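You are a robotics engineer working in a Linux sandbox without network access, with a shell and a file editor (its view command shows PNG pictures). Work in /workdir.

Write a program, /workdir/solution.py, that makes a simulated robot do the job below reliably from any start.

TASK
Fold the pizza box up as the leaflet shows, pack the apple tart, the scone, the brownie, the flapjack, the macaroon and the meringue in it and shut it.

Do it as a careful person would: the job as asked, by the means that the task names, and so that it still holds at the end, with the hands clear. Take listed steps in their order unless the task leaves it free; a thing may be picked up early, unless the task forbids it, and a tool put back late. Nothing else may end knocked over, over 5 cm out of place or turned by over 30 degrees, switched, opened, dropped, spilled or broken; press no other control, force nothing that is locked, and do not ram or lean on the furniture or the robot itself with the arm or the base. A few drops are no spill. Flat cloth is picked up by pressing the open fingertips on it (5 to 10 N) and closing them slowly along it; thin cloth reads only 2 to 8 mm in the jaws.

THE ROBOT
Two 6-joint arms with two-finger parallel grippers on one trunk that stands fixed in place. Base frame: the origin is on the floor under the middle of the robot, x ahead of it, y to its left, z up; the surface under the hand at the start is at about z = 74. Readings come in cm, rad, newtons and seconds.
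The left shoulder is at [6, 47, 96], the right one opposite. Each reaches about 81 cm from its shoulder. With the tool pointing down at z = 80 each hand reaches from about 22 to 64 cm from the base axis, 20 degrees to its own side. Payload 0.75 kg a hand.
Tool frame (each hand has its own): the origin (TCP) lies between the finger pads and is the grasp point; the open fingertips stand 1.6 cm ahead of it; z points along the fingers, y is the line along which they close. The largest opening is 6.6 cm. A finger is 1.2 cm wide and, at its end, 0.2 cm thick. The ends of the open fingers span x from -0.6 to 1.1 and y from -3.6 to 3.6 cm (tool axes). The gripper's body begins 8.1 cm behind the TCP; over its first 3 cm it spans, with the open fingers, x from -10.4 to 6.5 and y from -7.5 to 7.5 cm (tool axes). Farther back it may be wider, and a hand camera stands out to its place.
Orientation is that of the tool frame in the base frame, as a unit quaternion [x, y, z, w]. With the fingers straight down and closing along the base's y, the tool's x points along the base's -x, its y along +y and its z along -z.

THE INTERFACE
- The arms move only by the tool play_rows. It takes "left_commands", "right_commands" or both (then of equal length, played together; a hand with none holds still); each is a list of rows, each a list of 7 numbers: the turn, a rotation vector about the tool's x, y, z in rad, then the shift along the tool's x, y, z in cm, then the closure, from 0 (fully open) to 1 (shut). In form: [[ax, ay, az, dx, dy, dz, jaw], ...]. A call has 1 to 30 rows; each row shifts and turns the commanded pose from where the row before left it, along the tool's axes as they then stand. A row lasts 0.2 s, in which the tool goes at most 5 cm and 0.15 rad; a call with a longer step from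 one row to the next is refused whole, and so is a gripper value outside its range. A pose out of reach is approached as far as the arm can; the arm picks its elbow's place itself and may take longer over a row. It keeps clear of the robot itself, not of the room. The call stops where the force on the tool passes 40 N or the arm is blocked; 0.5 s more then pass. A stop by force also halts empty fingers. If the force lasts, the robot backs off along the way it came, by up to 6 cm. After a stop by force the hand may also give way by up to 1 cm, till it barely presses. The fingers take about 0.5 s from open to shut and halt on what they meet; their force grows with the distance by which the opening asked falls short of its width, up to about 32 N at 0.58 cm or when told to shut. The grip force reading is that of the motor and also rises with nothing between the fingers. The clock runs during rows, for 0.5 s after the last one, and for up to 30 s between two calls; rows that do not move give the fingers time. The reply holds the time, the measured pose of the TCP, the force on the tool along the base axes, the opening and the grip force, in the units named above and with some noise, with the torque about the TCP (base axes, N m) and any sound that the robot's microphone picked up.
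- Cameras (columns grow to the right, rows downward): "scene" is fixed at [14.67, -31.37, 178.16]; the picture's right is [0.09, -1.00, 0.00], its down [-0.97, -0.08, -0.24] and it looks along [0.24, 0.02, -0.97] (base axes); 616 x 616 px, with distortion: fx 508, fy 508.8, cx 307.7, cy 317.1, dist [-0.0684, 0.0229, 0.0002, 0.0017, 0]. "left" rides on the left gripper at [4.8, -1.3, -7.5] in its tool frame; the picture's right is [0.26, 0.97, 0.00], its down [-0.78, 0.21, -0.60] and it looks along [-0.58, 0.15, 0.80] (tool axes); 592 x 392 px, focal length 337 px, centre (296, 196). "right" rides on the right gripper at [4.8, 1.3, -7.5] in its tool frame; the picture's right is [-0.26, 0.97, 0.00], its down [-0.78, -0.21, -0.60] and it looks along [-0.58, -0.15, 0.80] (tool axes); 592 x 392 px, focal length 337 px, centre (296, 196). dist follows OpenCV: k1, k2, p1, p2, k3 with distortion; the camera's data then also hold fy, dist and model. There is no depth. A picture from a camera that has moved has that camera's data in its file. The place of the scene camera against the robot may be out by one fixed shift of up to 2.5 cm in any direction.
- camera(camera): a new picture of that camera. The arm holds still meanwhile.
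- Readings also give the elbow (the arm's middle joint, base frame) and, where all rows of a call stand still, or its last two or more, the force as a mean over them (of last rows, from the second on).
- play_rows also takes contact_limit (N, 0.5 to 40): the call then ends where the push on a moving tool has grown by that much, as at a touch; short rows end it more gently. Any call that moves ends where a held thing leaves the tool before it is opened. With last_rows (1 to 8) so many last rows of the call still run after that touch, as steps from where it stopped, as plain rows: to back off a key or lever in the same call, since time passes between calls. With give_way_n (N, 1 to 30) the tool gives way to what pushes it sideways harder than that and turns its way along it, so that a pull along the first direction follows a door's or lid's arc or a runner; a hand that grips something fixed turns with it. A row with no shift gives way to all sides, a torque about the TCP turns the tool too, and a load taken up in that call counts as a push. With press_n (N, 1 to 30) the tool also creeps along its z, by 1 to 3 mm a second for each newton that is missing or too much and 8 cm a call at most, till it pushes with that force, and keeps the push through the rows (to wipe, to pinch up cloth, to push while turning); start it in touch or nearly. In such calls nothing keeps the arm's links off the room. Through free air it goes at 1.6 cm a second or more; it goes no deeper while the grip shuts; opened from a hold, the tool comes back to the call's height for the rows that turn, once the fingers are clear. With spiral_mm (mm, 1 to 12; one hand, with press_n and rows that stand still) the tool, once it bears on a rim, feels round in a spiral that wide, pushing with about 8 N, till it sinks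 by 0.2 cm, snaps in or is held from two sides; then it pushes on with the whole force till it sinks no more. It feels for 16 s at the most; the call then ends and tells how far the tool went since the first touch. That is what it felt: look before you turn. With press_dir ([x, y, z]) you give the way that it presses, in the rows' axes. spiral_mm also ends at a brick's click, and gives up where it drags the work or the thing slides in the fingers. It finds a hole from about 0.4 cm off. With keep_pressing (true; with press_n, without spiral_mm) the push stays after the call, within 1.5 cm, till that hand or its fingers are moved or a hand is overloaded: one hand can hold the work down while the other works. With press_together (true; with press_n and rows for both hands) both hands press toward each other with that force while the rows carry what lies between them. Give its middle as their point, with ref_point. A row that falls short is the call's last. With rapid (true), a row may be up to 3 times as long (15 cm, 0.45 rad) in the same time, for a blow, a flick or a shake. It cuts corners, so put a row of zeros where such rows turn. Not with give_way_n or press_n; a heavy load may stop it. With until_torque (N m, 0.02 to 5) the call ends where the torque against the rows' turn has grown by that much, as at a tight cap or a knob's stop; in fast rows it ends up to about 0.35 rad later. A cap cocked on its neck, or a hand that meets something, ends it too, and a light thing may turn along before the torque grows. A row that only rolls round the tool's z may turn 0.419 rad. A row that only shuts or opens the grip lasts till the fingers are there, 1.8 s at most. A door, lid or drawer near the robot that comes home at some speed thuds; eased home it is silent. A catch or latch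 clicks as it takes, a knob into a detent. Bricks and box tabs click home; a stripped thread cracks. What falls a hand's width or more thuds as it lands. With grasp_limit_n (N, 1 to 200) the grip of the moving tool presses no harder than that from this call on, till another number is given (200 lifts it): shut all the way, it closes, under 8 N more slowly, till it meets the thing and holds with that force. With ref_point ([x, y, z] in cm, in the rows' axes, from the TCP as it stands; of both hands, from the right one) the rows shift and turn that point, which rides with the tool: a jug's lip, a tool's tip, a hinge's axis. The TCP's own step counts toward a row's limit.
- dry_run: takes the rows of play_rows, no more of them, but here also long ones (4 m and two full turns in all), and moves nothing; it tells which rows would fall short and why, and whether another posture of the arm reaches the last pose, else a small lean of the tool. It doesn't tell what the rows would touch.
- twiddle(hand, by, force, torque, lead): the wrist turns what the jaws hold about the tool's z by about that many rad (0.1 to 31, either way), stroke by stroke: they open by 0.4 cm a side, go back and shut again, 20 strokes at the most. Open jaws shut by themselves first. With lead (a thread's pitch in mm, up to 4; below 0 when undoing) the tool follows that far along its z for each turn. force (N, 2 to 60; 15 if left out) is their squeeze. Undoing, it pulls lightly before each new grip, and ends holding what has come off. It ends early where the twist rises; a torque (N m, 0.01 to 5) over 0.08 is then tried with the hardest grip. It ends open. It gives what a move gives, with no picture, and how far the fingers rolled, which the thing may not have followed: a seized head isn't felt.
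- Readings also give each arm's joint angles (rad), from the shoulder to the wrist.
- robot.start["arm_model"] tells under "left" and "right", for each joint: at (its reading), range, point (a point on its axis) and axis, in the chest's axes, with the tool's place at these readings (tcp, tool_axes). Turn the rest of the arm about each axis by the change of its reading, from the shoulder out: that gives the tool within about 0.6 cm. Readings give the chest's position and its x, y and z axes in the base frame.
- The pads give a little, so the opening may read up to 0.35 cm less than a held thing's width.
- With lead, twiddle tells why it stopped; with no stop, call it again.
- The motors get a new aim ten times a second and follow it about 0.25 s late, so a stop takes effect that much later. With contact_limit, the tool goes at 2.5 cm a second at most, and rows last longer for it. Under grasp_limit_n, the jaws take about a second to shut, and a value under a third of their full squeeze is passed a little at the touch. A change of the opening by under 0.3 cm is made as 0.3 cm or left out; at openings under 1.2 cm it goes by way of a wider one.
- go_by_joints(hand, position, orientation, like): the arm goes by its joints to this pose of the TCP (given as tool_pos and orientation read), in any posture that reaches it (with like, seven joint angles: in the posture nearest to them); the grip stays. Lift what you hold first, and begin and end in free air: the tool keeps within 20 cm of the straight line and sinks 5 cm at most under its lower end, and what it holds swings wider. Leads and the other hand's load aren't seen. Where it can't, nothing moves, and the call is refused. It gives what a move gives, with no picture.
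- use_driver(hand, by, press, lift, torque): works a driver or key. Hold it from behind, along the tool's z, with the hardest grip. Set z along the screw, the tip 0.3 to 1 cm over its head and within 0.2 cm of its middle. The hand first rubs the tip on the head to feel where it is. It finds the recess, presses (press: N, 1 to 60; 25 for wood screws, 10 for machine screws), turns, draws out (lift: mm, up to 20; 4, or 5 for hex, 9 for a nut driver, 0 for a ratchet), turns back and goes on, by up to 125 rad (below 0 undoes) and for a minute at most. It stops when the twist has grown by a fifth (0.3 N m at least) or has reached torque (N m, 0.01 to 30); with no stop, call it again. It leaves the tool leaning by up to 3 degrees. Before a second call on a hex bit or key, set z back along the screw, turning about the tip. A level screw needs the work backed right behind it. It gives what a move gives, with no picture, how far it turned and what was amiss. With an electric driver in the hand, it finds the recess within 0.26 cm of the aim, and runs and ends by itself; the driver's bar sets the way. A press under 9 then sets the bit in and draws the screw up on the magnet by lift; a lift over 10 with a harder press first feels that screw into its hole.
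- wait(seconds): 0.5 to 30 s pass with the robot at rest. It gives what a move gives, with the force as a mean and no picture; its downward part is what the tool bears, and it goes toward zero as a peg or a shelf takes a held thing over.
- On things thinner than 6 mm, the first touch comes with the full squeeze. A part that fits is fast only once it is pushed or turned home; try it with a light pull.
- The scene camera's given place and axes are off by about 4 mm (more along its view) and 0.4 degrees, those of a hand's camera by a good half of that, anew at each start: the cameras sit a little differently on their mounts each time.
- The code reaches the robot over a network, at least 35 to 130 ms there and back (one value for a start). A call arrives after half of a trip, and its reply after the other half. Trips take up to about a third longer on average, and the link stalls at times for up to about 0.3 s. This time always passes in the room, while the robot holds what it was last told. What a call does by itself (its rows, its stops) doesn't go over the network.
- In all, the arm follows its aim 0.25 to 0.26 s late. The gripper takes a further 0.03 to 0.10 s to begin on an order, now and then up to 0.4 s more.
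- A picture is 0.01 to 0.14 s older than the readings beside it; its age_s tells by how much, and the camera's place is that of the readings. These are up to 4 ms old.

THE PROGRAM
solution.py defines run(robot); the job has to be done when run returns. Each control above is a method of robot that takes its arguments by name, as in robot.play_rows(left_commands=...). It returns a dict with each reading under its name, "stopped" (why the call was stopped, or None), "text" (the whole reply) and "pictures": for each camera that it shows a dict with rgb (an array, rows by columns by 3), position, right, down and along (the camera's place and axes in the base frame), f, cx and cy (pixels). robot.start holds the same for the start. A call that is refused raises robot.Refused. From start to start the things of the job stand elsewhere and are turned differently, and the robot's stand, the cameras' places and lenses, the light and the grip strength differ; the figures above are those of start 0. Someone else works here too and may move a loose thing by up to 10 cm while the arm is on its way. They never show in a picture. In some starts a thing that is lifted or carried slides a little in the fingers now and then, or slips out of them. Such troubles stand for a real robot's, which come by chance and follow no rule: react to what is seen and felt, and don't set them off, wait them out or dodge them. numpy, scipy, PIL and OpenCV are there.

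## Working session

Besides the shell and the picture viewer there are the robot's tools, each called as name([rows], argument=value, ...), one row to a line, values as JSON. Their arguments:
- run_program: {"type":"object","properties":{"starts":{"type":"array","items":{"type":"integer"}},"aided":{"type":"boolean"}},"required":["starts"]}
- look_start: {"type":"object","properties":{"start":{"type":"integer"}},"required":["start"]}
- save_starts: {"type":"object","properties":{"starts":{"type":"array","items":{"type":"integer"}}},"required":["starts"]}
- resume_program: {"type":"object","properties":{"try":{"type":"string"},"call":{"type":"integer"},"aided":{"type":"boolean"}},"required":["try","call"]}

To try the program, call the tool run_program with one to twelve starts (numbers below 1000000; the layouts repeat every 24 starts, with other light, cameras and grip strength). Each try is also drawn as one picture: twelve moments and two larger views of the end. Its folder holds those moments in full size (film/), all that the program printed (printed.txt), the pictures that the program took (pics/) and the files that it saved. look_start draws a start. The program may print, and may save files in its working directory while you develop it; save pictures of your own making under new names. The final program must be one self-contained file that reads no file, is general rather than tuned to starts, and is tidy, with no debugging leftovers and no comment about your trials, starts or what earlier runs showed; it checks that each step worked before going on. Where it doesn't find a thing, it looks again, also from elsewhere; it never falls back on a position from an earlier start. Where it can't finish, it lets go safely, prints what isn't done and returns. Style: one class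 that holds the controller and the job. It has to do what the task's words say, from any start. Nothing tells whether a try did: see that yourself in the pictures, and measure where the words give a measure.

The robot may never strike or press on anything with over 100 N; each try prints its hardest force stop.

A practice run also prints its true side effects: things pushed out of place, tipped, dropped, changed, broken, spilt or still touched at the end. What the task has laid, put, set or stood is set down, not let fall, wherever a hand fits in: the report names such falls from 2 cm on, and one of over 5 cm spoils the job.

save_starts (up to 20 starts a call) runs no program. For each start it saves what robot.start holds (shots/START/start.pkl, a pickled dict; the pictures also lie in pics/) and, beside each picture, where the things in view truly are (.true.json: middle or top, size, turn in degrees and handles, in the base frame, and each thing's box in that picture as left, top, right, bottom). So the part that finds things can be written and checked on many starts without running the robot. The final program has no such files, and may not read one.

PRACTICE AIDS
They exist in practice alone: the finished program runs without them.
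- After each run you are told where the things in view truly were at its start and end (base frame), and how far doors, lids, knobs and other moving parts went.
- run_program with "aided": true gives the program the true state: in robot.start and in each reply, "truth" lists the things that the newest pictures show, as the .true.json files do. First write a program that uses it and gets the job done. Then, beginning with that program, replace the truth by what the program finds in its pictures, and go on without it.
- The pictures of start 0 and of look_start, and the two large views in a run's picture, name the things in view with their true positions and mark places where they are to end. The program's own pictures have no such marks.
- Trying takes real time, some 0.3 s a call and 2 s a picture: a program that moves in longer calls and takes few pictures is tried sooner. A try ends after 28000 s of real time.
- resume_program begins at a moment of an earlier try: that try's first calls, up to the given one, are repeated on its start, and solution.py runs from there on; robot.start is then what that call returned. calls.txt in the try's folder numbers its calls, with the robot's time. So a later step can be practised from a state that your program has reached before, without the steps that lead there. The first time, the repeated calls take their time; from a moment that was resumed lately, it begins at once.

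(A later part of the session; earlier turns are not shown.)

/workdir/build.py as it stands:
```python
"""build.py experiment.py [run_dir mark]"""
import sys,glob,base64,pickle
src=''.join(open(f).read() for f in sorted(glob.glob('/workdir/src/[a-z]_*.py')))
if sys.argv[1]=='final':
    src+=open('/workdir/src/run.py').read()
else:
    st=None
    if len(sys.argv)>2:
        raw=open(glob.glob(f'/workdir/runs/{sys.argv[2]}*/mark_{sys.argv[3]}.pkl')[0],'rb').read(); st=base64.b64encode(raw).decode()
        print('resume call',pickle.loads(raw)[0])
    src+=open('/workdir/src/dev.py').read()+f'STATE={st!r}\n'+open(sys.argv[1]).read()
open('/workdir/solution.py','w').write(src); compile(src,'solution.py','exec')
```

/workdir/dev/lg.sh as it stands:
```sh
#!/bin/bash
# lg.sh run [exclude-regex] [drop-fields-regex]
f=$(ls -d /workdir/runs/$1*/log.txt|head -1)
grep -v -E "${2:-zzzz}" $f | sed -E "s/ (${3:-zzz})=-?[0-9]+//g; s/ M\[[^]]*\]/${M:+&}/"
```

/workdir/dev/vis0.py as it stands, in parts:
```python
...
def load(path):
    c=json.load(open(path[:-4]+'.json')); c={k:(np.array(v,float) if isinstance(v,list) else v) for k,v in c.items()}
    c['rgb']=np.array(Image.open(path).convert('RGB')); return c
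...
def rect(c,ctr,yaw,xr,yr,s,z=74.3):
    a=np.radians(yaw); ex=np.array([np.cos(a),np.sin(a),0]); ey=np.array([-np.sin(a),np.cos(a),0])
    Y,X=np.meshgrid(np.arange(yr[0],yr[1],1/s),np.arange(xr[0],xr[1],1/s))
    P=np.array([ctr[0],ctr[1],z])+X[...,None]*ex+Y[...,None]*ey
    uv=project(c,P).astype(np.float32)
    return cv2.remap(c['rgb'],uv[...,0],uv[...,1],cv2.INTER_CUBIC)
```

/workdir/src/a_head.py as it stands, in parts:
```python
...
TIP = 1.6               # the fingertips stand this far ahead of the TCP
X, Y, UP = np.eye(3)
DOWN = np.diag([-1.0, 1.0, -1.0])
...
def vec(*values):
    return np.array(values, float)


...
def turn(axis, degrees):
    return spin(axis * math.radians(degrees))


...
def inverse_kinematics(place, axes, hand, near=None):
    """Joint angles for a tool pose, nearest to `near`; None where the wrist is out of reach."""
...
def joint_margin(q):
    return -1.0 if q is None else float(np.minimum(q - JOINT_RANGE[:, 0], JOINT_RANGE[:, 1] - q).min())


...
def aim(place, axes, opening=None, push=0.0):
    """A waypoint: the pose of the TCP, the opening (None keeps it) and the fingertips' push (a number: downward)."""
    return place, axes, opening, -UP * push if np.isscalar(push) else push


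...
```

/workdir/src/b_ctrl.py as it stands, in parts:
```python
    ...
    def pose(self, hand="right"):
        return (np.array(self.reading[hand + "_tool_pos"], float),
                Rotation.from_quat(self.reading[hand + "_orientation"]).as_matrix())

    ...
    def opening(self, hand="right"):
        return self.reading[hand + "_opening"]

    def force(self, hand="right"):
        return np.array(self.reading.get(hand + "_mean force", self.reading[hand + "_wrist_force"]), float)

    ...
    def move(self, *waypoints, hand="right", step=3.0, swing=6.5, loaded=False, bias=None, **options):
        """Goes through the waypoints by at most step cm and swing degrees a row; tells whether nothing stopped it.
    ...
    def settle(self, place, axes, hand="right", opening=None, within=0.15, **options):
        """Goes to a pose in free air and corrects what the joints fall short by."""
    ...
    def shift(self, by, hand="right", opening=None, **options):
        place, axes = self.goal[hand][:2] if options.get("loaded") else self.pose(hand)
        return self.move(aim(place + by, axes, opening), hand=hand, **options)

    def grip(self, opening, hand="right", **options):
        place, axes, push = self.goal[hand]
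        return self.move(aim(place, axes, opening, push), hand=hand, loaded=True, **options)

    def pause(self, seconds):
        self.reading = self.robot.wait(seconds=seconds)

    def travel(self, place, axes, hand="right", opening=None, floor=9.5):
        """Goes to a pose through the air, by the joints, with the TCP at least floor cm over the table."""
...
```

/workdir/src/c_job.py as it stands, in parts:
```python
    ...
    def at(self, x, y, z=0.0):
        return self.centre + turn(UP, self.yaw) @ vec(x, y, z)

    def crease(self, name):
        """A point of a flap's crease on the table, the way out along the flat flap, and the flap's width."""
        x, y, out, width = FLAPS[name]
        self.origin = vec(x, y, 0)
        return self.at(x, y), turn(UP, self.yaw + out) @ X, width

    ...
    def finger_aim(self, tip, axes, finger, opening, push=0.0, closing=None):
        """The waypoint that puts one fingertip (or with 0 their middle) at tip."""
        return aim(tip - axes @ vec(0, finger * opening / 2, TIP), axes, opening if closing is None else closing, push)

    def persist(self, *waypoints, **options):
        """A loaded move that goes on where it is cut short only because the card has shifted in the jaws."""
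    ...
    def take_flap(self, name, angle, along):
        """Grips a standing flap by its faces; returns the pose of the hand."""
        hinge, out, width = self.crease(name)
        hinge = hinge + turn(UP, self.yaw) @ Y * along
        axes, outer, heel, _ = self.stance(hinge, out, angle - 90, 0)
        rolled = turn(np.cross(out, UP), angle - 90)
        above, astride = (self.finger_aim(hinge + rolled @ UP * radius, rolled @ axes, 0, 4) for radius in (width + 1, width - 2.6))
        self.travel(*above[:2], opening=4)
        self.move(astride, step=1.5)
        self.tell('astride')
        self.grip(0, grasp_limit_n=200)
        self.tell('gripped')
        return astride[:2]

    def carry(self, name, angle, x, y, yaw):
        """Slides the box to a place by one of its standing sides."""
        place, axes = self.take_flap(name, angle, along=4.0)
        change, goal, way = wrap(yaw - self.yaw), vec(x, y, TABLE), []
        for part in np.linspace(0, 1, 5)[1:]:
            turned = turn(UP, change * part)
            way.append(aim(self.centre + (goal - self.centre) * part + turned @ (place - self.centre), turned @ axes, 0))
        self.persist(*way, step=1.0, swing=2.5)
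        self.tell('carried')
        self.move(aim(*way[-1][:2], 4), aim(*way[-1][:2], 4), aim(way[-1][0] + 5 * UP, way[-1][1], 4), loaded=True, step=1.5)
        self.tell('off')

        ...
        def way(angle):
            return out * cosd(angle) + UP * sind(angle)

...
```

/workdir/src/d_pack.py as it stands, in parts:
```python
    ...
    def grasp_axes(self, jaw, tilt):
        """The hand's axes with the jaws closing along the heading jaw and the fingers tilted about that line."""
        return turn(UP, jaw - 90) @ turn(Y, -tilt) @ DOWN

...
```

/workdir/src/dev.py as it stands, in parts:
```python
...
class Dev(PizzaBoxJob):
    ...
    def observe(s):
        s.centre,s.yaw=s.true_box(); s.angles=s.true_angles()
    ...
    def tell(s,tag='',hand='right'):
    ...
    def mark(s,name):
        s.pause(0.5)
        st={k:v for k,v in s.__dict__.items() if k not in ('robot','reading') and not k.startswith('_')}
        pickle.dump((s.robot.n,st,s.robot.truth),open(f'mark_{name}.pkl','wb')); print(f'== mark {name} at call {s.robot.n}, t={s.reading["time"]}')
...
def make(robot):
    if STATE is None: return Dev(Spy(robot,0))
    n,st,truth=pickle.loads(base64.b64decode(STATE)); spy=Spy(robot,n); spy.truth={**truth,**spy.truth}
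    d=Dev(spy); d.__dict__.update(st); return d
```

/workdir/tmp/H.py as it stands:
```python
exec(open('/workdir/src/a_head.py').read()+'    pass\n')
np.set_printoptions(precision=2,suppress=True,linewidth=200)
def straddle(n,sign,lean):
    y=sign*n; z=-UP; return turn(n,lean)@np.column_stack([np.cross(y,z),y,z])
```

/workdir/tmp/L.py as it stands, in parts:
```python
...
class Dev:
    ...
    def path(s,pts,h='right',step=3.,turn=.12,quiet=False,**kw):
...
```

```bash
cd /workdir; dev/lg.sh 066 "over:|up:" "Rs|Ls|Fw|Wt|Iw|Rw|Lw" | cut -c1-170
```

```text
-- scone [38.5 -1.5 74. ] (0.3691785194649583, 150, 0, 4.3)
699 astride: op 6.27/0 F[-3 -4 2] [-5.2 -35.3 0.3][-0.1 -38.9 0.3] box 39.1,-38.7,184.9
700 gripped: op 3.70/6 F[-2 -3 1] [-4.3 -36.2 0.2][-1.3 -38.3 0.2] box 39.1,-38.7,184.9
703 down: op 3.44/6 F[-2 0 5] [5.4 6. 0.5][5.4 2.5 0.5] box 39.1,-38.7,184.9 Rbe=77 Lbe=78
   lies [5.4  4.27 1.5 ] 0 (5.5, 4.4)
-- meringue [53.5 -8.6 74. ] (9.40314641296669, 135, 9, 4.2)
708 astride: op 6.24/0 F[-1 0 1] [-19.6 -26.7 1.1][-15.6 -31.5 1.1] box 39.1,-38.7,184.9 Lbe=78
709 gripped: op 4.03/5 F[2 2 1] [-18.8 -27.5 0.7][-16.2 -30.5 0.7] box 39.1,-38.7,184.9 Lbe=78
712 down: op 4.03/5 F[-1 0 5] [-0.1 6.5 0.9][-0.2 2.5 0.9] box 39.1,-38.7,184.9 Rbe=77 Lbe=78
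   lies [0.48 4.37 1.5 ] 0 (0, 4.4)
-- apple tart [40.4  6.2 74. ] (15.192491804934331, 150, 15, 4.6)
718 astride: op 6.61/0 F[-3 -4 2] [-8. -42.9 0.4][-2.6 -46.7 0.4] box 39.1,-38.7,185.0
719 gripped: op 4.17/6 F[0 0 2] [-6.9 -43.8 0.3][-3.5 -46.2 0.3] box 39.1,-38.7,185.0
722 down: op 3.78/3 F[-1 -1 5] [-5.9 6.2 0.7][-5.9 2.4 0.7] box 39.1,-38.7,184.9 Rbe=77 Lbe=78
   lies [-5.57  4.09  1.2 ] 0 (-5.5, 4.4)
-- flapjack [49.5  0.7 74. ] None
   relay left (22.534446103100564, 73.0, 18, 3.0)
730 astride: op 5.01/0 F[-4 5 1] [-13.2 -35.5 1.5][-15. -40.2 1.4] box 39.1,-38.7,184.9 Rbe=77 Lbe=78
731 gripped: op 2.88/4 F[-4 5 1] [-13.6 -36.5 1.4][-14.7 -39.2 1.4] box 39.1,-38.7,184.9 Rbe=77 Lbe=78
734 down: op 2.88/4 F[-2 3 2] [-1.1 -35.5 2.1][-3.6 -36.8 2.1] box 39.1,-38.7,184.9 Rbe=77 Lbe=78
   lies [38.1, -1.9, 74.9] 0
-- flapjack [38.1 -1.9 74. ] (4.3627615265363335, 210.0, 0, 3.0)
743 astride: op 4.87/0 F[0 1 1] [-4.4 -38.2 0.7][0. -36.2 0.6] box 39.1,-38.7,184.9
744 gripped: op 2.88/4 F[-1 -2 1] [-3.4 -37.7 0.3][-0.8 -36.5 0.3] box 39.1,-38.7,184.9
747 down: op 2.88/4 F[-5 -2 4] [5.3 -1.8 0.6][5.3 -4.7 0.6] box 39.1,-38.7,184.9 Rbe=77 Lbe=78
   lies [ 5.45 -3.18  1.2 ] 0 (5.5, -3.4)
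-- brownie [49.2  6.7 74. ] None
   relay left (5.999274252955734, 2.0, 3, 4.0)
755 astride: op 5.99/0 F[-3 2 1] [-10.9 -44.1 1. ][-16.9 -43.8 1. ] box 39.1,-38.7,184.9 Rbe=77 Lbe=78
756 gripped: op 3.53/4 F[-3 3 1] [-12.2 -44. 0.8][-15.8 -43.8 0.9] box 39.1,-38.7,184.9 Rbe=77 Lbe=78
759 down: op 3.50/3 F[3 -3 2] [-0.6 -35.7 0.8][-3.7 -37.4 0.8] box 39.1,-38.7,184.9 Rbe=77 Lbe=78
   lies [37.9, -1.7, 75.0] 0
-- brownie [37.9 -1.7 74. ] (1.656467548429733, 120.0, 0, 4.0)
767 astride: op 5.99/0 F[1 1 1] [-3.5 -34.4 0.9][-0.9 -39.8 0.9] box 39.1,-38.7,184.9
768 gripped: op 3.72/2 F[0 0 1] [-2.9 -35.2 0.6][-1.3 -38.6 0.6] box 39.1,-38.7,184.9
771 down: op 3.42/3 F[-3 -2 2] [-0.2 -1.6 0.7][-0.2 -5. 0.7] box 39.1,-38.7,184.9 Rbe=77 Lbe=78
   lies [-0.18 -3.3   1.3 ] 0 (0, -3.4)
-- macaroon [58.   3.3 74. ] None
   relay left (30.330454859342534, 45, 30, 4.2)
779 astride: op 6.19/0 F[-4 4 2] [-20.4 -38. 1.3][-25.2 -41.9 1.2] box 39.1,-38.7,184.9 Rbe=77 Lbe=78
780 gripped: op 4.09/3 F[-2 1 1] [-21.4 -38.5 1.4][-24.5 -41.2 1.4] box 39.1,-38.7,184.9 Rbe=77 Lbe=78
783 down: op 4.09/3 F[-3 3 2] [-0.5 -35.2 1.4][-4.1 -37.2 1.4] box 39.1,-38.7,184.9 Rbe=77 Lbe=78
   lies [38.1, -1.9, 75.2] 0
-- macaroon [38.1 -1.9 74. ] (0.36276152653633364, 150, 0, 4.2)
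789 astride: op 6.22/0 F[-1 -2 0] [-5. -35.1 0.4][0.1 -38.7 0.4] box 39.1,-38.7,184.9
790 gripped: op 3.98/5 F[1 1 1] [-4.1 -35.8 0. ][-0.9 -38.1 0.1] box 39.1,-38.7,184.9
793 down: op 3.98/4 F[-4 -1 7] [-5.7 -1.4 0.4][-5.7 -5.3 0.3] box 39.1,-38.7,184.9 Rbe=77 Lbe=78
   lies [-5.61 -3.33  1.5 ] 0 (-5.5, -3.4)
798 astride: op 3.89/0 F[2 -1 2] [0. 26.2 1.7][0. 22.4 1.8] box 39.1,-38.6,185.0 Rbe=77 Fl=89 Lbe=78
799 gripped: op 0.20/32 F[0 0 2] [-0. 24.5 1.6][-0. 24.3 1.6] box 39.1,-38.5,184.8 Rbe=77 Fl=90 Lbe=78
801 lift 15: op 0.20/32 F[4 -2 -2] [0.3 23. 7.6][0.3 22.8 7.5] box 39.1,-38.5,185.5 z74.6 t2 Rbe=77 Fl=102 Lid=7 Bw=6 Lbe=78
802 lift 30: op 0.17/32 F[4 -1 -1] [0.6 21.2 13.3][0.6 21.1 13.2] box 38.6,-37.7,186.8 z75.5 t8 Rbe=77 Fl=106 Lid=9 Bw=8 Lbe=78
803 lift 45: op 0.17/32 F[4 0 -2] [0.8 19.4 18.1][0.8 19.3 18. ] box 37.9,-35.2,188.1 z76.7 t15 Rbe=77 Fl=114 Lid=10 Bw=9 Lbe=78
```

```bash
cd /workdir; python3 - <<'E'
s=open('/workdir/src/c_job.py').read()
s=s.replace('''rolled @ axes, 0, 4) for radius in (width + 1, width - 2.6))
        self.travel(*above[:2], opening=4)''','''rolled @ axes, 0, 4) for radius in (width + 1, width - 2.1))
        self.travel(*above[:2], opening=2.6)''').replace('''        self.move(astride, step=1.5)
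        self.tell('astride')
        self.grip(0, grasp_limit_n=200)
        self.tell('gripped')
        return''','''        self.move(aim(*astride[:2]), step=1.5)
        self.tell('astride')
        self.grip(0, grasp_limit_n=200)
        self.tell('gripped')
        return''').replace("self.move(aim(*way[-1][:2], 4), aim(*way[-1][:2], 4), aim(way[-1][0] + 5 * UP, way[-1][1], 4), loaded=True, step=1.5)","self.move(aim(*way[-1][:2], 2.6), aim(*way[-1][:2], 2.6), aim(way[-1][0] + 5 * UP, way[-1][1]), loaded=True, step=1.5)")
open('/workdir/src/c_job.py','w').write(s)
E
cat > tmp/lid.py <<'E'
def hold(d):
    d.observe(); d.origin=vec(9.65,0,0)
    axes=d.grasp_axes(d.yaw+180,40); tip=d.at(9.65,-2.5,2.9)
    a=d.finger_aim(tip,axes,0,2.6)
    d.travel(a[0]+4*UP,axes,'left',opening=2.6,floor=11); d.settle(a[0]+3*UP,axes,'left'); d.tell('above','left')
    d.move(aim(*a[:2]),hand='left',step=1.0); d.tell('astride','left'); d.grip(0,'left',grasp_limit_n=200); d.tell('held','left')
def let_go(d):
    d.grip(2.6,'left'); d.shift(5*UP,'left'); d.travel(vec(32,35,100),DOWN,'left')
def lift(d,top=87):
    d.observe()
    hinge,out,width=d.crease('lid flap')
    axis=np.cross(out,UP); back=d.at(-4,10.16,0.15); d.origin=vec(0,10.16,0)
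    ang=d.angles['lid flap']; outer=-1
    def holding(lift,opening,radius=1.8):
        R=turn(axis,lift); rolled=R@turn(axis,ang-90)
        axes=np.column_stack([np.cross(UP,outer*out),outer*out,-UP])
        return d.finger_aim(back+R@(out*24.44)+rolled@UP*radius,rolled@axes,0,opening)
    d.travel(*holding(0,4,5)[:2],opening=4); d.move(holding(0,4),step=1.5); d.tell('astride')
    d.grip(0,grasp_limit_n=200); d.tell('gripped')
    for a in range(0,top,15):
        d.persist(*(holding(l,0) for l in range(a+3,min(top,a+15)+1,3))); d.tell(f'lift {a+15}')
        if d.robot.truth['pizza box']['tilt']>10: return
    d.pause(3)
    d.persist(*(holding(l,0) for l in range(top-3,50,-3))); d.tell('back')
    d.move(holding(51,4),holding(51,4),holding(51,4,7),loaded=True,step=1.5); d.tell('off')
def pushing(d,theta,r=16.5,clear=0.0,push=0.0,back=0.0):
    out=turn(UP,d.yaw)@Y; axis=np.cross(out,UP)
    tip=d.at(0,10.16,0.15)+turn(axis,min(theta,90))@out*5.07+turn(axis,theta)@(out*r-UP*(0.35+clear))+out*back
    axes=turn(axis,-np.interp(theta,(50,110,165),(38,30,0)))@np.column_stack([np.cross(UP,-out),-out,-UP])
    return d.finger_aim(tip,axes,0,0,push)
E
cat tmp/lid.py > tmp/e.py; cat >> tmp/e.py <<'E'
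def run(robot):
    d=make(robot); d.observe()
    d.carry('right side',90,39,-17,180); d.observe(); d.mark('middle')
    hold(d); lift(d); d.mark('raised'); d.robot.camera(camera='scene'); d.tell('scene'); d.observe()
    a=d.angles['back wall']+d.angles['lid']*0.8
    w=pushing(d,a,r=21.5,clear=2.5); d.move(aim(d.pose()[0]+6*UP,d.pose()[1],0)); d.travel(w[0]+UP*3,w[1],opening=0,floor=30); d.move(pushing(d,a,clear=2.5),step=1.5); d.tell('behind')
    for t in range(int(a),130,15):
        d.move(*(pushing(d,l) for l in range(t+3,min(130,t+15)+1,3)),loaded=True); d.tell(f'push {t+15}')
    let_go(d); d.mark('ajar'); d.tell('ajar')
    for t in range(130,180,5):
        d.move(pushing(d,t+5),loaded=True,step=0.8); d.tell(f'push {t+5}')
        if d.force()[2]>12: break
    d.robot.camera(camera='scene'); d.robot.camera(camera='right'); d.mark('down')
    d.shift(10*UP); d.pause(2); d.tell('off')
E
python3 build.py tmp/e.py 066 packed
```

```text
resume call 796
```

resume_program(try="runs/066_start9", call=796, aided=true)

```text
start 9: the program ran to its end; ended at 1412 s after 51 calls; force stops 0; side effects: bake box flap is still touched; picture: runs/067_start9/film.png
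truly, at the start (base frame, cm): pizza box middle [51.5, -33.4, 74.1], turned 176.0 degrees; apple tart middle [40.4, 6.2, 74.9], turned -104.0 degrees; pizza box inside top [51.5, -33.5, 74.3], turned 176.0 degrees; scone middle [38.5, -1.5, 75.2], turned -29.0 degrees; brownie middle [49.2, 6.7, 75.0], turned -88.0 degrees; flapjack middle [49.5, 0.7, 74.9], turned -17.0 degrees; macaroon middle [58.0, 3.3, 75.2], turned -73.0 degrees; meringue middle [53.5, -8.6, 75.2], turned -98.0 degrees; folded green t-shirt middle [45.6, 86.1, 77.0], turned -89.0 degrees; folded blue t-shirt middle [46.1, 86.6, 75.0], turned -91.0 degrees; pizza box right front ear middle [40.2, -19.8, 74.1], turned to -0.0 degrees (shut 90.0, open 0.0); pizza box right side middle [39.4, -32.6, 74.1], turned to 0.0 degrees (shut 90.0, open 0.0); pizza box wall top middle [52.6, -17.9, 74.1], turned to -0.0 degrees (shut 90.0, open 0.0); pizza box inner wall middle [52.7, -15.1, 74.1], turned to 0.0 degrees (shut 90.0, open 0.0); pizza box front wall middle [52.4, -20.7, 74.1], turned to -0.0 degrees (shut 90.0, open 0.0); pizza box right back ear middle [38.6, -45.2, 74.1], turned to 0.0 degrees (shut 90.0, open 0.0)
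truly, at the end (base frame, cm): pizza box middle [32.2, 21.6, 74.7], turned -176.0 degrees; apple tart middle [37.5, 22.3, 75.7], turned -167.0 degrees; pizza box inside top [32.2, 21.5, 74.8], turned -176.0 degrees; scone middle [26.5, 22.5, 76.0], turned -75.0 degrees; brownie middle [32.0, 26.0, 75.7], turned -86.0 degrees; flapjack middle [26.0, 26.2, 75.5], turned -176.0 degrees; macaroon middle [37.5, 26.7, 75.8], turned -144.0 degrees; meringue middle [31.9, 21.9, 76.1], turned -142.0 degrees; pizza box lid flap middle [34.3, -7.8, 90.7], turned to 49.6 degrees (shut 90.0, open 0.0); pizza box left lid wing middle [42.8, 1.1, 83.9], turned to 93.3 degrees (shut 90.0, open 0.0); pizza box lid middle [33.8, -0.6, 82.2], turned to 35.8 degrees (shut 90.0, open 0.0); pizza box right lid wing middle [24.7, -0.2, 83.9], turned to 92.9 degrees (shut 90.0, open 0.0); pizza box wall top middle [31.5, 31.7, 79.2], turned to 89.8 degrees (shut 90.0, open 0.0); pizza box front wall middle [31.5, 31.9, 76.7], turned to 89.4 degrees (shut 90.0, open 0.0); pizza box inner wall middle [31.5, 31.2, 76.7], turned to 89.3 degrees (shut 90.0, open 0.0); pizza box back wall middle [33.1, 9.0, 75.5], turned to 3.0 degrees (shut 90.0, open 0.0)
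truly, parts that move: pizza box right front ear turns from 90 (shut) to 0 (open) degrees: -0 at the start, -0 to -0 on the way, -0 at the end; pizza box right side turns from 90 (shut) to 0 (open) degrees: 0 at the start, 0 to 91.1 on the way, 89.4 at the end; pizza box wall top turns from 90 (shut) to 0 (open) degrees: -0 at the start, -0 to 90.5 on the way, 89.8 at the end; pizza box inner wall turns from 90 (shut) to 0 (open) degrees: 0 at the start, 0 to 89.3 on the way, 89.3 at the end; pizza box front wall turns from 90 (shut) to 0 (open) degrees: -0 at the start, -0 to 89.4 on the way, 89.4 at the end; pizza box right back ear turns from 90 (shut) to 0 (open) degrees: 0 at the start, 0 to 77 on the way, 76.5 at the end; pizza box lid flap turns from 90 (shut) to 0 (open) degrees: 89.1 at the start, 4.2 to 101.9 on the way, 49.6 at the end; pizza box lid turns from 90 (shut) to 0 (open) degrees: 0 at the start, 0 to 66.5 on the way, 35.8 at the end
== mark middle at call 802, t=1343.9
== mark raised at call 815, t=1365.3
== mark ajar at call 832, t=1395.5
== mark down at call 845, t=1407.8
```

```bash
cd /workdir; dev/lg.sh 067 "over:|up:" "Fw|Wt|Iw" | cut -c1-190
```

```text
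798 astride: op 2.69/0 F[2 0 1] [-1.1 4.1 2.9][1.6 4. 2.9] box 39.1,-38.6,185.1 Rs=91 Rbe=77 Rw=93 Ls=89 Lbe=78
799 gripped: op 0.20/32 F[0 0 4] [0. 4.1 2.8][0.2 4.1 2.8] box 39.0,-38.6,185.1 Rs=91 Rbe=77 Rw=93 Ls=89 Lbe=78
800 carried: op 0.17/32 F[-2 -2 0] [0.1 4. 2.9][0.3 4. 2.9] box 39.1,-16.8,180.9 Rs=90 Rbe=77 Rw=93 Ls=89 Lbe=78
801 off: op 2.58/0 F[0 -1 -3] [-1.1 4.1 7.9][1.5 4. 7.9] box 39.1,-16.8,180.7 Rs=90 Rbe=77 Rw=93 Ls=89 Lbe=78
  [803] !! left hand out of reach, approached as far as the arm can: row 16 (row 16: the arm would meet the other arm; short by 1.9 cm and 0.052 rad)
  [804] !! left hand out of reach, approached as far as the arm can: row 1 (row 1: the arm would meet the other arm; short by 2.8 cm and 0.035 rad)
  [805] !! left hand out of reach, approached as far as the arm can: row 1 (row 1: the arm would meet the other arm; short by 2.5 cm and 0.035 rad)
  [806] !! left hand out of reach, approached as far as the arm can: row 1 (row 1: the arm would meet the other arm; short by 2.8 cm and 0.035 rad)
806 above: op 2.66/0 F[-1 8 1] [-0.9 -4.1 10.6][-3.6 -4.2 10.6] box 39.1,-16.8,180.7 Rs=90 Rbe=77 Rw=93 Ls=89 Lbe=78
  [807] !! left hand out of reach, approached as far as the arm can: row 1 (row 1: the arm would meet the other arm; short by 1.0 cm and 0.017 rad)
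807 astride: op 2.66/0 F[-1 9 0] [-0.9 -4.1 10.6][-3.6 -4.2 10.6] box 39.1,-16.8,180.7 Rs=90 Rbe=77 Rw=93 Ls=89 Lbe=78
808 held: op 0.00/25 F[-2 10 -3] [-2.2 -4.1 10.6][-2.2 -4.1 10.6] box 39.1,-16.8,180.7 Rs=90 Rbe=77 Rw=93 Ls=89 Lbe=78
810 astride: op 3.98/0 F[1 0 2] [-3.9 26.7 1.9][-3.9 22.7 2. ] box 39.1,-16.8,180.8 Rs=90 Rbe=77 Rw=93 Fl=89 Lw=93
811 gripped: op 0.20/32 F[1 1 2] [-3.7 24.5 1.8][-3.8 24.3 1.9] box 39.1,-17.0,181.0 Rs=90 Rbe=77 Rw=93 Fl=89 Lw=93
812 lift 15: op 0.17/32 F[0 0 -4] [-3.8 23.1 8. ][-3.8 23. 7.9] box 39.1,-17.2,180.8 z74.5 t2 Rs=90 Rbe=77 Rw=93 Fl=90 Lid=6 Lw=93
813 lift 30: op 0.17/32 F[0 0 -2] [-3.6 21.1 13.8][-3.6 20.9 13.7] box 38.9,-16.5,181.7 z75.5 t7 Rs=90 Rbe=77 Rw=93 Fl=95 Lid=9 Lw=93
814 lift 45: op 0.17/32 F[-3 -2 0] [-3.7 19. 18.7][-3.7 18.9 18.6] box 38.4,-14.2,182.5 z76.7 t14 Rs=90 Rbe=77 Rw=93 Fl=102 Lid=9 Lw=93
816 scene: op 0.17/31 F[-4 -2 -1] [-3.2 19.3 18.7][-3.2 19.2 18.6] box 38.3,-14.0,183.5 z76.7 t14 Rs=90 Rbe=77 Rw=93 Fl=102 Lid=9 Bw=10 Lw=93
820 behind: op 0.17/32 F[1 -2 1] [-4. 25.6 4. ][-4. 25.4 4.1] box 33.7,-10.2,184.2 z74.2 t1 Rs=90 Rbe=77 Fl=46 Lid=3 Bw=3 Ls=89 Lbe=78 Lw=93
821 push 32: op 0.17/32 F[4 -2 -1] [-4. 24.6 11.5][-4. 24.5 11.6] box 33.7,-8.3,183.8 z75.9 t9 Rs=90 Rbe=77 Fl=37 Lid=3 Bw=4 Ls=89 Lbe=78 Lw=93
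822 push 47: op 0.17/32 F[-1 -1 -2] [-3.9 23.7 15.9][-3.9 23.5 16. ] box 33.5,-5.7,184.4 z76.8 t15 Rs=90 Rbe=77 Rw=93 Fl=31 Lid=3 Bw=4 Ls=89 Lbe=78 Lw=93
823 push 62: op 0.17/32 F[0 -1 -2] [-3.8 22.5 19.7][-3.8 22.3 19.8] box 33.6,-2.4,183.8 z77.7 t20 Rs=90 Rbe=77 Rw=93 Fl=28 Lid=3 Bw=4 Ls=89 Lbe=78 Lw=93
824 push 77: op 0.17/32 F[0 -1 -2] [-3.8 21.6 21.7][-3.8 21.5 21.8] box 33.5,1.9,183.8 z78.1 t22 Rs=90 Rbe=77 Rw=93 Fl=27 Lid=4 Bw=4 Ls=89 Lbe=78 Lw=93
825 push 92: op 0.20/32 F[-3 -4 -1] [-3.5 19.7 22.1][-3.5 19.5 22.2] box 33.4,5.0,184.4 z76.8 t15 Rs=90 Rbe=77 Rw=93 Fl=18 Lid=15 Bw=12 Ls=89 Lbe=78 Lw=93
826 push 107: op 0.20/32 F[-3 -4 0] [-3.5 17. 21.4][-3.5 16.9 21.5] box 33.3,6.6,184.8 z75.3 t6 Rs=89 Rbe=77 Rw=93 Fl=8 Lid=34 Bw=13 Ls=89 Lbe=78 Lw=93
827 push 122: op 0.20/32 F[-2 -7 1] [-3.9 13.7 20. ][-3.9 13.5 20.1] box 33.4,6.7,185.3 Rs=89 Rbe=77 Rw=93 Fl=4 Lid=59 Bw=6 Ls=89 Lbe=78 Lw=93
828 push 137: op 0.22/32 F[-4 -13 9] [-3.9 13.2 19.7][-3.9 13. 19.8] box 33.0,6.8,187.4 Rs=89 Rbe=77 Rw=93 Fl=6 Lid=66 Ls=89 Lbe=78 Lw=93
832 ajar: op 0.17/32 F[-1 -2 1] [-4. 14.5 19.4][-4. 14.4 19.5] box 32.8,9.9,184.9 Rbe=77 Rw=93 Fl=10 Lid=57 Bw=5 Ls=89 Lbe=78 Lw=93
833 push 135: op 0.17/32 F[-4 -4 0] [-3.8 16.5 18. ][-3.8 16.3 18. ] box 32.7,13.3,184.6 Rbe=77 Rw=93 Fl=20 Lid=52 Bw=3 Ls=89 Lbe=78 Lw=93
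834 push 140: op 0.17/32 F[-4 -3 0] [-3.6 17.4 17. ][-3.6 17.2 17.1] box 32.8,15.0,185.0 Rbe=77 Rw=93 Fl=27 Lid=51 Lbe=78 Lw=93
835 push 145: op 0.17/32 F[-2 -4 0] [-4. 18.4 16. ][-4. 18.3 16. ] box 32.7,17.0,184.0 Rbe=76 Rw=93 Fl=34 Lid=46 Lbe=78 Lw=93
836 push 150: op 0.17/32 F[-2 -5 1] [-3.9 19.6 14.7][-3.9 19.4 14.8] box 32.7,19.0,184.0 Rbe=76 Rw=93 Fl=42 Lid=41 Lbe=78 Lw=93
837 push 155: op 0.17/32 F[-3 -6 0] [-3.9 20.4 13.5][-3.9 20.2 13.5] box 32.5,20.6,184.0 Rbe=76 Rw=93 Fl=49 Lid=37 Lbe=78 Lw=93
838 push 160: op 0.17/32 F[-3 -5 0] [-3.8 21.3 12.1][-3.8 21.1 12.1] box 32.5,22.2,184.0 Rbe=76 Rw=93 Fl=56 Lid=32 Lbe=78 Lw=93
839 push 165: op 0.17/32 F[-3 -5 1] [-3.8 22. 10.8][-3.8 21.9 10.8] box 32.3,23.4,184.0 Rbe=76 Rw=93 Fl=64 Lid=27 Lbe=78 Lw=93
840 push 170: op 0.17/32 F[-3 -4 0] [-3.9 22.6 9.5][-3.9 22.4 9.5] box 32.2,24.3,184.0 Rbe=76 Rw=93 Fl=68 Lid=23 Lbe=78 Lw=93
841 push 175: op 0.17/32 F[0 -1 3] [-3.4 23.2 8.2][-3.4 23. 8.2] box 32.2,25.3,185.0 Rbe=76 Rw=93 Fl=72 Lid=19 Lbe=78 Lw=93
842 push 180: op 0.17/32 F[0 -1 2] [-3.4 23.7 6.6][-3.4 23.5 6.6] box 32.1,25.7,185.0 Rbe=76 Rw=93 Fl=77 Lid=15 Lbe=78 Lw=93
847 off: op 0.17/32 F[0 1 -3] [-3.7 19.1 16.3][-3.7 19. 16.3] box 32.2,21.6,184.0 z74.7 t3 Rw=93 Fl=50 Lid=36 Bw=3 Lw=93
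```

```bash
cd /workdir; cat tmp/lid.py > tmp/e.py; cat >> tmp/e.py <<'E'
def run(robot):
    d=make(robot); d.observe()
    d.carry('right side',90,39,-17,180); d.observe(); d.travel(d.at(-4,34,10),DOWN,opening=4); d.mark('middle')
    hold(d)
    if d.opening('left')<0.1: return
    lift(d)
    if d.opening()<1: return
    d.mark('raised'); d.robot.camera(camera='scene'); d.tell('scene'); d.observe()
    a=d.angles['back wall']+d.angles['lid']*0.8
    w=pushing(d,a,r=21.5,clear=2.5); d.move(aim(d.pose()[0]+6*UP,d.pose()[1],0)); d.travel(w[0]+UP*3,w[1],opening=0,floor=30); d.move(pushing(d,a,clear=2.5),step=1.5); d.tell('behind')
    for t in range(int(a),130,15):
        d.move(*(pushing(d,l) for l in np.linspace(t,min(130,t+15),6)[1:]),loaded=True); d.tell(f'push {t+15}')
    let_go(d); d.mark('ajar'); d.tell('ajar')
    for t in range(130,180,5):
        d.move(pushing(d,t+5),loaded=True,step=0.8); d.tell(f'push {t+5}')
        if d.force()[2]>12: break
    d.robot.camera(camera='scene'); d.robot.camera(camera='right'); d.mark('down')
    d.shift(10*UP); d.pause(2); d.tell('off')
E
python3 build.py tmp/e.py 066 packed
```

```text
resume call 796
```

resume_program(try="runs/066_start9", call=796, aided=true)

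```text
start 9: the program ran to its end; ended at 1421 s after 55 calls; force stops 0; side effects: none; picture: runs/068_start9/film.png
truly, at the start (base frame, cm): pizza box middle [51.5, -33.4, 74.1], turned 176.0 degrees; apple tart middle [40.4, 6.2, 74.9], turned -104.0 degrees; pizza box inside top [51.5, -33.5, 74.3], turned 176.0 degrees; scone middle [38.5, -1.5, 75.2], turned -29.0 degrees; brownie middle [49.2, 6.7, 75.0], turned -88.0 degrees; flapjack middle [49.5, 0.7, 74.9], turned -17.0 degrees; macaroon middle [58.0, 3.3, 75.2], turned -73.0 degrees; meringue middle [53.5, -8.6, 75.2], turned -98.0 degrees; folded green t-shirt middle [45.6, 86.1, 77.0], turned -89.0 degrees; folded blue t-shirt middle [46.1, 86.6, 75.0], turned -91.0 degrees; pizza box right front ear middle [40.2, -19.8, 74.1], turned to -0.0 degrees (shut 90.0, open 0.0); pizza box right side middle [39.4, -32.6, 74.1], turned to 0.0 degrees (shut 90.0, open 0.0); pizza box wall top middle [52.6, -17.9, 74.1], turned to -0.0 degrees (shut 90.0, open 0.0); pizza box inner wall middle [52.7, -15.1, 74.1], turned to 0.0 degrees (shut 90.0, open 0.0); pizza box front wall middle [52.4, -20.7, 74.1], turned to -0.0 degrees (shut 90.0, open 0.0); pizza box right back ear middle [38.6, -45.2, 74.1], turned to 0.0 degrees (shut 90.0, open 0.0)
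truly, at the end (base frame, cm): pizza box middle [39.3, -17.3, 74.1], turned 179.0 degrees; apple tart middle [44.9, -21.6, 75.2], turned -165.0 degrees; pizza box inside top [39.3, -17.5, 74.3], turned 179.0 degrees; scone middle [33.8, -21.4, 75.5], turned -90.0 degrees; brownie middle [39.7, -14.1, 75.3], turned -89.0 degrees; flapjack middle [33.9, -14.0, 75.2], turned -177.0 degrees; macaroon middle [45.0, -14.2, 75.5], turned -147.0 degrees; meringue middle [38.8, -21.7, 75.5], turned -144.0 degrees; pizza box wall top middle [39.6, -7.5, 79.2], turned to 88.7 degrees (shut 90.0, open 0.0); pizza box inner wall middle [39.5, -7.9, 76.7], turned to 90.4 degrees (shut 90.0, open 0.0); pizza box front wall middle [39.6, -7.1, 76.7], turned to 89.4 degrees (shut 90.0, open 0.0); pizza box left side middle [49.0, -17.5, 76.7], turned to 89.1 degrees (shut 90.0, open 0.0); pizza box right side middle [29.6, -17.1, 76.7], turned to 89.0 degrees (shut 90.0, open 0.0); pizza box left back ear middle [46.0, -27.9, 76.7], turned to 78.3 degrees (shut 90.0, open 0.0); pizza box right back ear middle [32.1, -27.6, 76.7], turned to 77.1 degrees (shut 90.0, open 0.0); pizza box back wall middle [39.1, -30.0, 74.3], turned to 2.8 degrees (shut 90.0, open 0.0)
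truly, parts that move: pizza box right front ear turns from 90 (shut) to 0 (open) degrees: -0 at the start, -0 to -0 on the way, -0 at the end; pizza box right side turns from 90 (shut) to 0 (open) degrees: 0 at the start, 0 to 91.1 on the way, 89 at the end; pizza box wall top turns from 90 (shut) to 0 (open) degrees: -0 at the start, -0 to 90.5 on the way, 88.7 at the end; pizza box inner wall turns from 90 (shut) to 0 (open) degrees: 0 at the start, 0 to 90.4 on the way, 90.4 at the end; pizza box front wall turns from 90 (shut) to 0 (open) degrees: -0 at the start, -0 to 89.4 on the way, 89.4 at the end; pizza box right back ear turns from 90 (shut) to 0 (open) degrees: 0 at the start, 0 to 77.1 on the way, 77.1 at the end; pizza box left side turns from 90 (shut) to 0 (open) degrees: 89.3 at the start, 89.1 to 89.3 on the way, 89.1 at the end; pizza box left back ear turns from 90 (shut) to 0 (open) degrees: 78.1 at the start, 78.1 to 78.4 on the way, 78.3 at the end
== mark middle at call 803, t=1348.5
== mark raised at call 822, t=1378.9
== mark ajar at call 836, t=1405.5
== mark down at call 849, t=1417.3
```

```bash
cd /workdir; dev/lg.sh 068 "over:|up:" "Fw|Wt|Iw" | cut -c1-190
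```

```text
798 astride: op 2.58/0 F[2 0 1] [-1.1 4. 2.9][1.4 4. 2.9] box 39.1,-38.6,185.1 Rs=91 Rw=93 Ls=89 Lbe=78
799 gripped: op 0.20/32 F[0 0 4] [0. 4. 2.9][0.2 4. 2.9] box 39.0,-38.6,185.1 Rs=91 Rw=93 Ls=89 Lbe=78
800 carried: op 0.17/32 F[-2 -2 0] [0.1 4. 2.9][0.3 4. 2.9] box 39.0,-16.8,181.0 Rs=90 Rw=93 Ls=89 Lbe=78
801 off: op 2.58/0 F[0 -1 -3] [-1.1 4. 7.8][1.5 3.9 7.8] box 39.0,-16.8,181.0 Rs=90 Rw=93 Ls=89 Lbe=78
807 above: op 2.69/0 F[-1 4 1] [1.4 -2.6 5.7][-1.3 -2.6 5.6] box 39.0,-16.8,181.0 Rs=90 Rw=93 Fl=89 Lw=93
808 astride: op 2.66/0 F[-3 4 5] [1.1 -2.2 3. ][-1.5 -2.2 3. ] box 39.0,-16.8,181.0 Rs=90 Rw=93 Fl=89 Lw=93
809 held: op 0.20/32 F[-2 4 5] [0.2 -2.1 2.9][0. -2.1 2.9] box 39.3,-16.9,180.4 Rs=89 Rw=93 Fl=89 Lw=93
811 astride: op 3.98/0 F[-3 0 0] [-3.6 26.5 1.9][-3.6 22.5 1.9] box 39.3,-16.9,180.4 Rs=89 Rw=93 Fl=89 Lw=93
812 gripped: op 0.20/32 F[-4 1 2] [-3.7 24.4 1.9][-3.7 24.2 1.9] box 39.3,-16.9,180.4 Rs=89 Rw=93 Fl=89 Lw=93
813 lift 15: op 0.17/32 F[-1 3 -4] [-3.2 23. 8.2][-3.2 22.8 8.2] box 39.5,-16.9,181.4 z74.3 t1 Rs=89 Rw=93 Fl=88 Lid=7 Lw=93
814 lift 30: op 0.17/32 F[-2 2 -5] [-3.1 20. 13.8][-3.1 19.9 13.8] box 39.6,-16.9,181.6 z74.4 t1 Rs=89 Rw=93 Fl=86 Lid=18 Lw=93
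815 lift 45: op 0.20/32 F[-5 0 -5] [-2.9 15.5 18.6][-2.9 15.4 18.5] box 39.7,-17.0,181.7 z74.6 t2 Rs=89 Rw=93 Fl=82 Lid=34 Lw=93
816 lift 60: op 0.20/32 F[-6 -2 -6] [-2.9 10.5 22. ][-2.9 10.3 21.9] box 39.8,-17.0,182.0 z75.0 t4 Rs=89 Rw=93 Fl=81 Lid=47 Lw=93
817 lift 75: op 0.20/32 F[-6 -5 -5] [-3.2 4.5 24.1][-3.2 4.4 23.9] box 40.0,-17.1,182.3 z75.4 t7 Rs=89 Rw=93 Fl=78 Lid=60 Lw=93
  [818] !! right hand out of reach, approached as far as the arm can: row 2 (row 2: joint 5 at its end (1 is at the shoulder); short by 0.8 cm and 0.035 rad)
818 lift 90: op 0.20/32 F[-6 -5 -5] [-3.1 2.9 24.3][-3.1 2.9 24.1] box 40.1,-17.1,182.7 z75.5 t7 Rs=89 Rw=93 Fl=78 Lid=62 Lw=93
  [820] !! right hand out of reach, approached as far as the arm can: row 1 (row 1: joint 5 at its end (1 is at the shoulder); short by 2.5 cm and 0.087 rad)
820 back: op 0.17/32 F[-5 -4 -2] [-3.1 2.9 24.4][-3.1 2.9 24.2] box 40.1,-17.1,182.9 z75.5 t7 Rs=89 Rw=93 Fl=79 Lid=60 Lw=93
821 off: op 3.98/0 F[-5 -2 -1] [-4.5 10.3 26.2][-4.5 7.8 23.2] box 39.3,-17.4,178.8 Rs=89 Bw=3 Ls=89 Lbe=78 Lw=93
823 scene: op 3.98/0 F[-3 -3 -1] [-4.6 10.4 26.3][-4.6 7.8 23.2] box 39.3,-17.3,178.6 Rs=89 Rbe=77 Bw=3 Ls=89 Lbe=78 Lw=93
826 behind: op 0.00/23 F[1 -1 1] [0.1 15.7 15.1][0.1 15.7 15.1] box 39.3,-17.3,179.0 Rs=89 Rbe=77 Rw=93 Fl=79 Lid=19 Lw=93
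827 push 66: op 0.00/24 F[1 0 -2] [0.1 9.1 19.5][0.1 9.1 19.5] box 39.3,-17.3,179.0 Rs=89 Rbe=77 Rw=93 Fl=79 Lid=19 Lw=93
828 push 81: op 0.00/24 F[1 -1 -2] [-0.1 3.8 21.5][-0.1 3.8 21.5] box 39.3,-17.3,178.8 Rs=89 Rbe=77 Rw=93 Lid=19 Bw=3 Ls=89
829 push 96: op 0.00/24 F[-3 -2 0] [-0.1 -1.3 21.8][-0.1 -1.3 21.8] box 39.3,-17.3,178.8 Rs=89 Rbe=77 Rw=93 Bw=3 Ls=89 Lbe=78
830 push 111: op 0.00/23 F[-3 -1 0] [-0.2 -5.6 20.9][-0.2 -5.6 20.9] box 39.3,-17.3,178.8 Rs=89 Rbe=77 Bw=3 Ls=89 Lbe=78 Lw=93
831 push 126: op 0.00/23 F[-3 -1 0] [-0.3 -9.5 18.9][-0.3 -9.5 18.9] box 39.3,-17.3,178.8 Rs=89 Rbe=77 Rw=93 Bw=3 Ls=89 Lbe=78
832 push 141: op 0.00/23 F[-4 -3 -1] [-0.2 -10.2 18.3][-0.2 -10.2 18.3] box 39.3,-17.3,178.8 Rs=89 Rbe=77 Rw=93 Bw=3 Ls=89 Lbe=78
836 ajar: op 0.00/23 F[-3 -2 -1] [-0.3 -10.3 18.3][-0.3 -10.3 18.3] box 39.3,-17.3,178.8 Rs=89 Rbe=77 Lid=19 Bw=3 Ls=89 Lbe=78
837 push 135: op 0.00/24 F[-4 -3 -1] [-0.2 -11.4 17.4][-0.2 -11.4 17.4] box 39.3,-17.3,178.8 Rs=89 Rbe=77 Lid=19 Bw=3 Ls=89 Lbe=78
838 push 140: op 0.00/23 F[-2 -3 0] [-0.2 -12.5 16.3][-0.2 -12.5 16.3] box 39.3,-17.3,178.8 Rs=89 Rbe=77 Lid=19 Bw=3 Ls=89 Lbe=78
839 push 145: op 0.00/23 F[-3 -3 0] [-0.2 -13.2 15.2][-0.2 -13.2 15.2] box 39.3,-17.3,178.8 Rs=89 Rbe=77 Lid=19 Bw=3 Ls=89 Lbe=78
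840 push 150: op 0.00/23 F[-4 -3 -2] [-0.1 -14.1 14.1][-0.1 -14.1 14.1] box 39.3,-17.3,178.8 Rs=89 Rbe=77 Lid=19 Bw=3 Ls=89 Lbe=78
841 push 155: op 0.00/23 F[-4 -4 1] [-0.2 -14.8 12.8][-0.2 -14.8 12.8] box 39.3,-17.3,178.8 Rs=89 Rbe=77 Lid=19 Bw=3 Ls=89 Lbe=78
842 push 160: op 0.00/24 F[-4 -4 0] [-0.3 -15.4 11.4][-0.3 -15.4 11.4] box 39.3,-17.3,178.8 Rs=89 Rbe=77 Lid=19 Bw=3 Ls=89 Lbe=78
843 push 165: op 0.00/23 F[-3 -4 0] [-0.3 -16.1 10. ][-0.3 -16.1 10. ] box 39.3,-17.3,178.8 Rs=89 Rbe=77 Lid=19 Bw=3 Ls=89 Lbe=78
844 push 170: op 0.00/23 F[0 -2 1] [-0.6 -16.5 9.1][-0.6 -16.5 9.1] box 39.3,-17.3,178.8 Rs=89 Rbe=77 Lid=19 Bw=3 Ls=89 Lbe=78
845 push 175: op 0.00/24 F[0 1 1] [-0.5 -16.7 7.8][-0.5 -16.7 7.8] box 39.3,-17.3,178.8 Rs=89 Rbe=77 Lid=19 Bw=3 Ls=89 Lbe=78
846 push 180: op 0.00/23 F[0 1 2] [-0.4 -16.7 6.2][-0.4 -16.7 6.2] box 39.3,-17.3,178.8 Rs=89 Rbe=77 Lid=19 Bw=3 Ls=89 Lbe=78
851 off: op 0.00/24 F[0 0 -2] [-0.2 -16.7 15.9][-0.2 -16.7 15.9] box 39.3,-17.3,178.7 Rs=89 Lid=19 Bw=3 Ls=89 Lbe=78
```

```bash
cd /workdir; cat > tmp/t.py <<'E'
exec(open('/workdir/tmp/H.py').read())
for cx,cy,yaw in ((39,-17,180),(39,-17,200),(38,-20,205),(40,-20,210),(38,-22,200),(38,-22,215),(42,-20,200)):
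    B=turn(UP,yaw); c=vec(cx,cy,74); out=B@Y; axis=np.cross(out,UP); res=[]
    for gx in (-4,3):
      for outer in (-1,):
        q=None; ms=[]
        for bw,lid in ((0,0),(20,10),(45,15),(60,15),(70,20),(80,20),(90,20)):
            R=turn(axis,bw+lid); tip=c+B@vec(gx,10.16,0.15)+turn(axis,bw)@out*5.07+R@(out*19.37+UP*1.8)
            axes=R@np.column_stack([np.cross(UP,outer*out),outer*out,-UP])
            q=inverse_kinematics(tip-axes[:,2]*TIP,axes,'right',q); ms.append(joint_margin(q))
        res.append(np.round(ms,2))
    L=[]
    for t in (30,40):
        axes=turn(UP,yaw+90)@turn(Y,-t)@DOWN; tip=c+B@vec(9.65,2,2.9); q=inverse_kinematics(tip-axes[:,2]*TIP,axes,'left'); L.append(None if q is None else np.round(q,2))
    print(cx,cy,yaw,*res,*L)
E
python3 tmp/t.py
```

```text
39 -17 180 [ 0.78  0.95  0.4   0.11 -0.14 -0.27 -1.  ] [ 0.82  0.92  0.42  0.11 -0.15 -0.31 -0.42] [ 1.17  1.24  0.49  0.24  0.94 -0.5 ] [ 1.15  1.08  0.87  0.49  0.59 -0.75]
39 -17 200 [ 0.51  0.75  0.61  0.36  0.13 -0.   -0.1 ] [ 0.68  0.95  0.65  0.37  0.12 -0.03 -0.17] None [ 1.23  1.24  0.56 -0.01  0.65  0.01]
38 -20 205 [ 0.46  0.75  0.73  0.47  0.24  0.09 -0.04] [ 0.62  0.94  0.77  0.49  0.23  0.07 -0.08] None None
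40 -20 210 [0.31 0.64 0.71 0.55 0.32 0.17 0.04] [ 0.5   0.84  0.85  0.57  0.32  0.15 -0.  ] None None
38 -22 200 [ 0.53  0.81  0.71  0.45  0.21  0.06 -0.08] [ 0.68  1.    0.75  0.46  0.2   0.04 -0.11] None None
38 -22 215 [0.3  0.67 0.78 0.64 0.39 0.23 0.08] [0.48 0.86 0.94 0.66 0.39 0.22 0.05] None None
42 -20 200 [ 0.42  0.69  0.67  0.42  0.2   0.07 -0.04] [ 0.59  0.88  0.72  0.44  0.2   0.04 -0.1 ] None None
```

```bash
cd /workdir; cat > tmp/t.py <<'E'
import sys; sys.path.insert(0,'dev'); from vis0 import *
import glob
acc=[]
for s in (4,9,16):
    c=load(glob.glob(f'shots/{s}/pics/*scene.png')[0]); T={t['name']:t for t in json.load(open(glob.glob(f'shots/{s}/pics/*scene.true.json')[0]))}
    b=T['pizza box']; im=rect(c,b['centre'],b['yaw'],(-17,17),(-24,41),14).copy()
    if s==4: print(b, [ (k,v) for k,v in T.items() if 'wing' in k or 'ear' in k][:2])
    acc.append(im)
Image.fromarray(np.vstack(acc[:2])).save('tmp/a.png')
E
python3 tmp/t.py; python3 - <<'E'
import json,glob
for f in sorted(glob.glob('/workdir/runs/06[34]*/pics/*.json'))[:8]: print(f)
E
```

```text
/workdir/runs/063_start9/pics/643_scene.json
/workdir/runs/064_start9/pics/772_scene.jsonTraceback (most recent call last):
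  File "/workdir/tmp/t.py", line 5, in <module>
    c=load(glob.glob(f'shots/{s}/pics/*scene.png')[0]); T={t['name']:t for t in json.load(open(glob.glob(f'shots/{s}/pics/*scene.true.json')[0]))}
                                                           ~^^^^^^^^
TypeError: string indices must be integers, not 'str'
```

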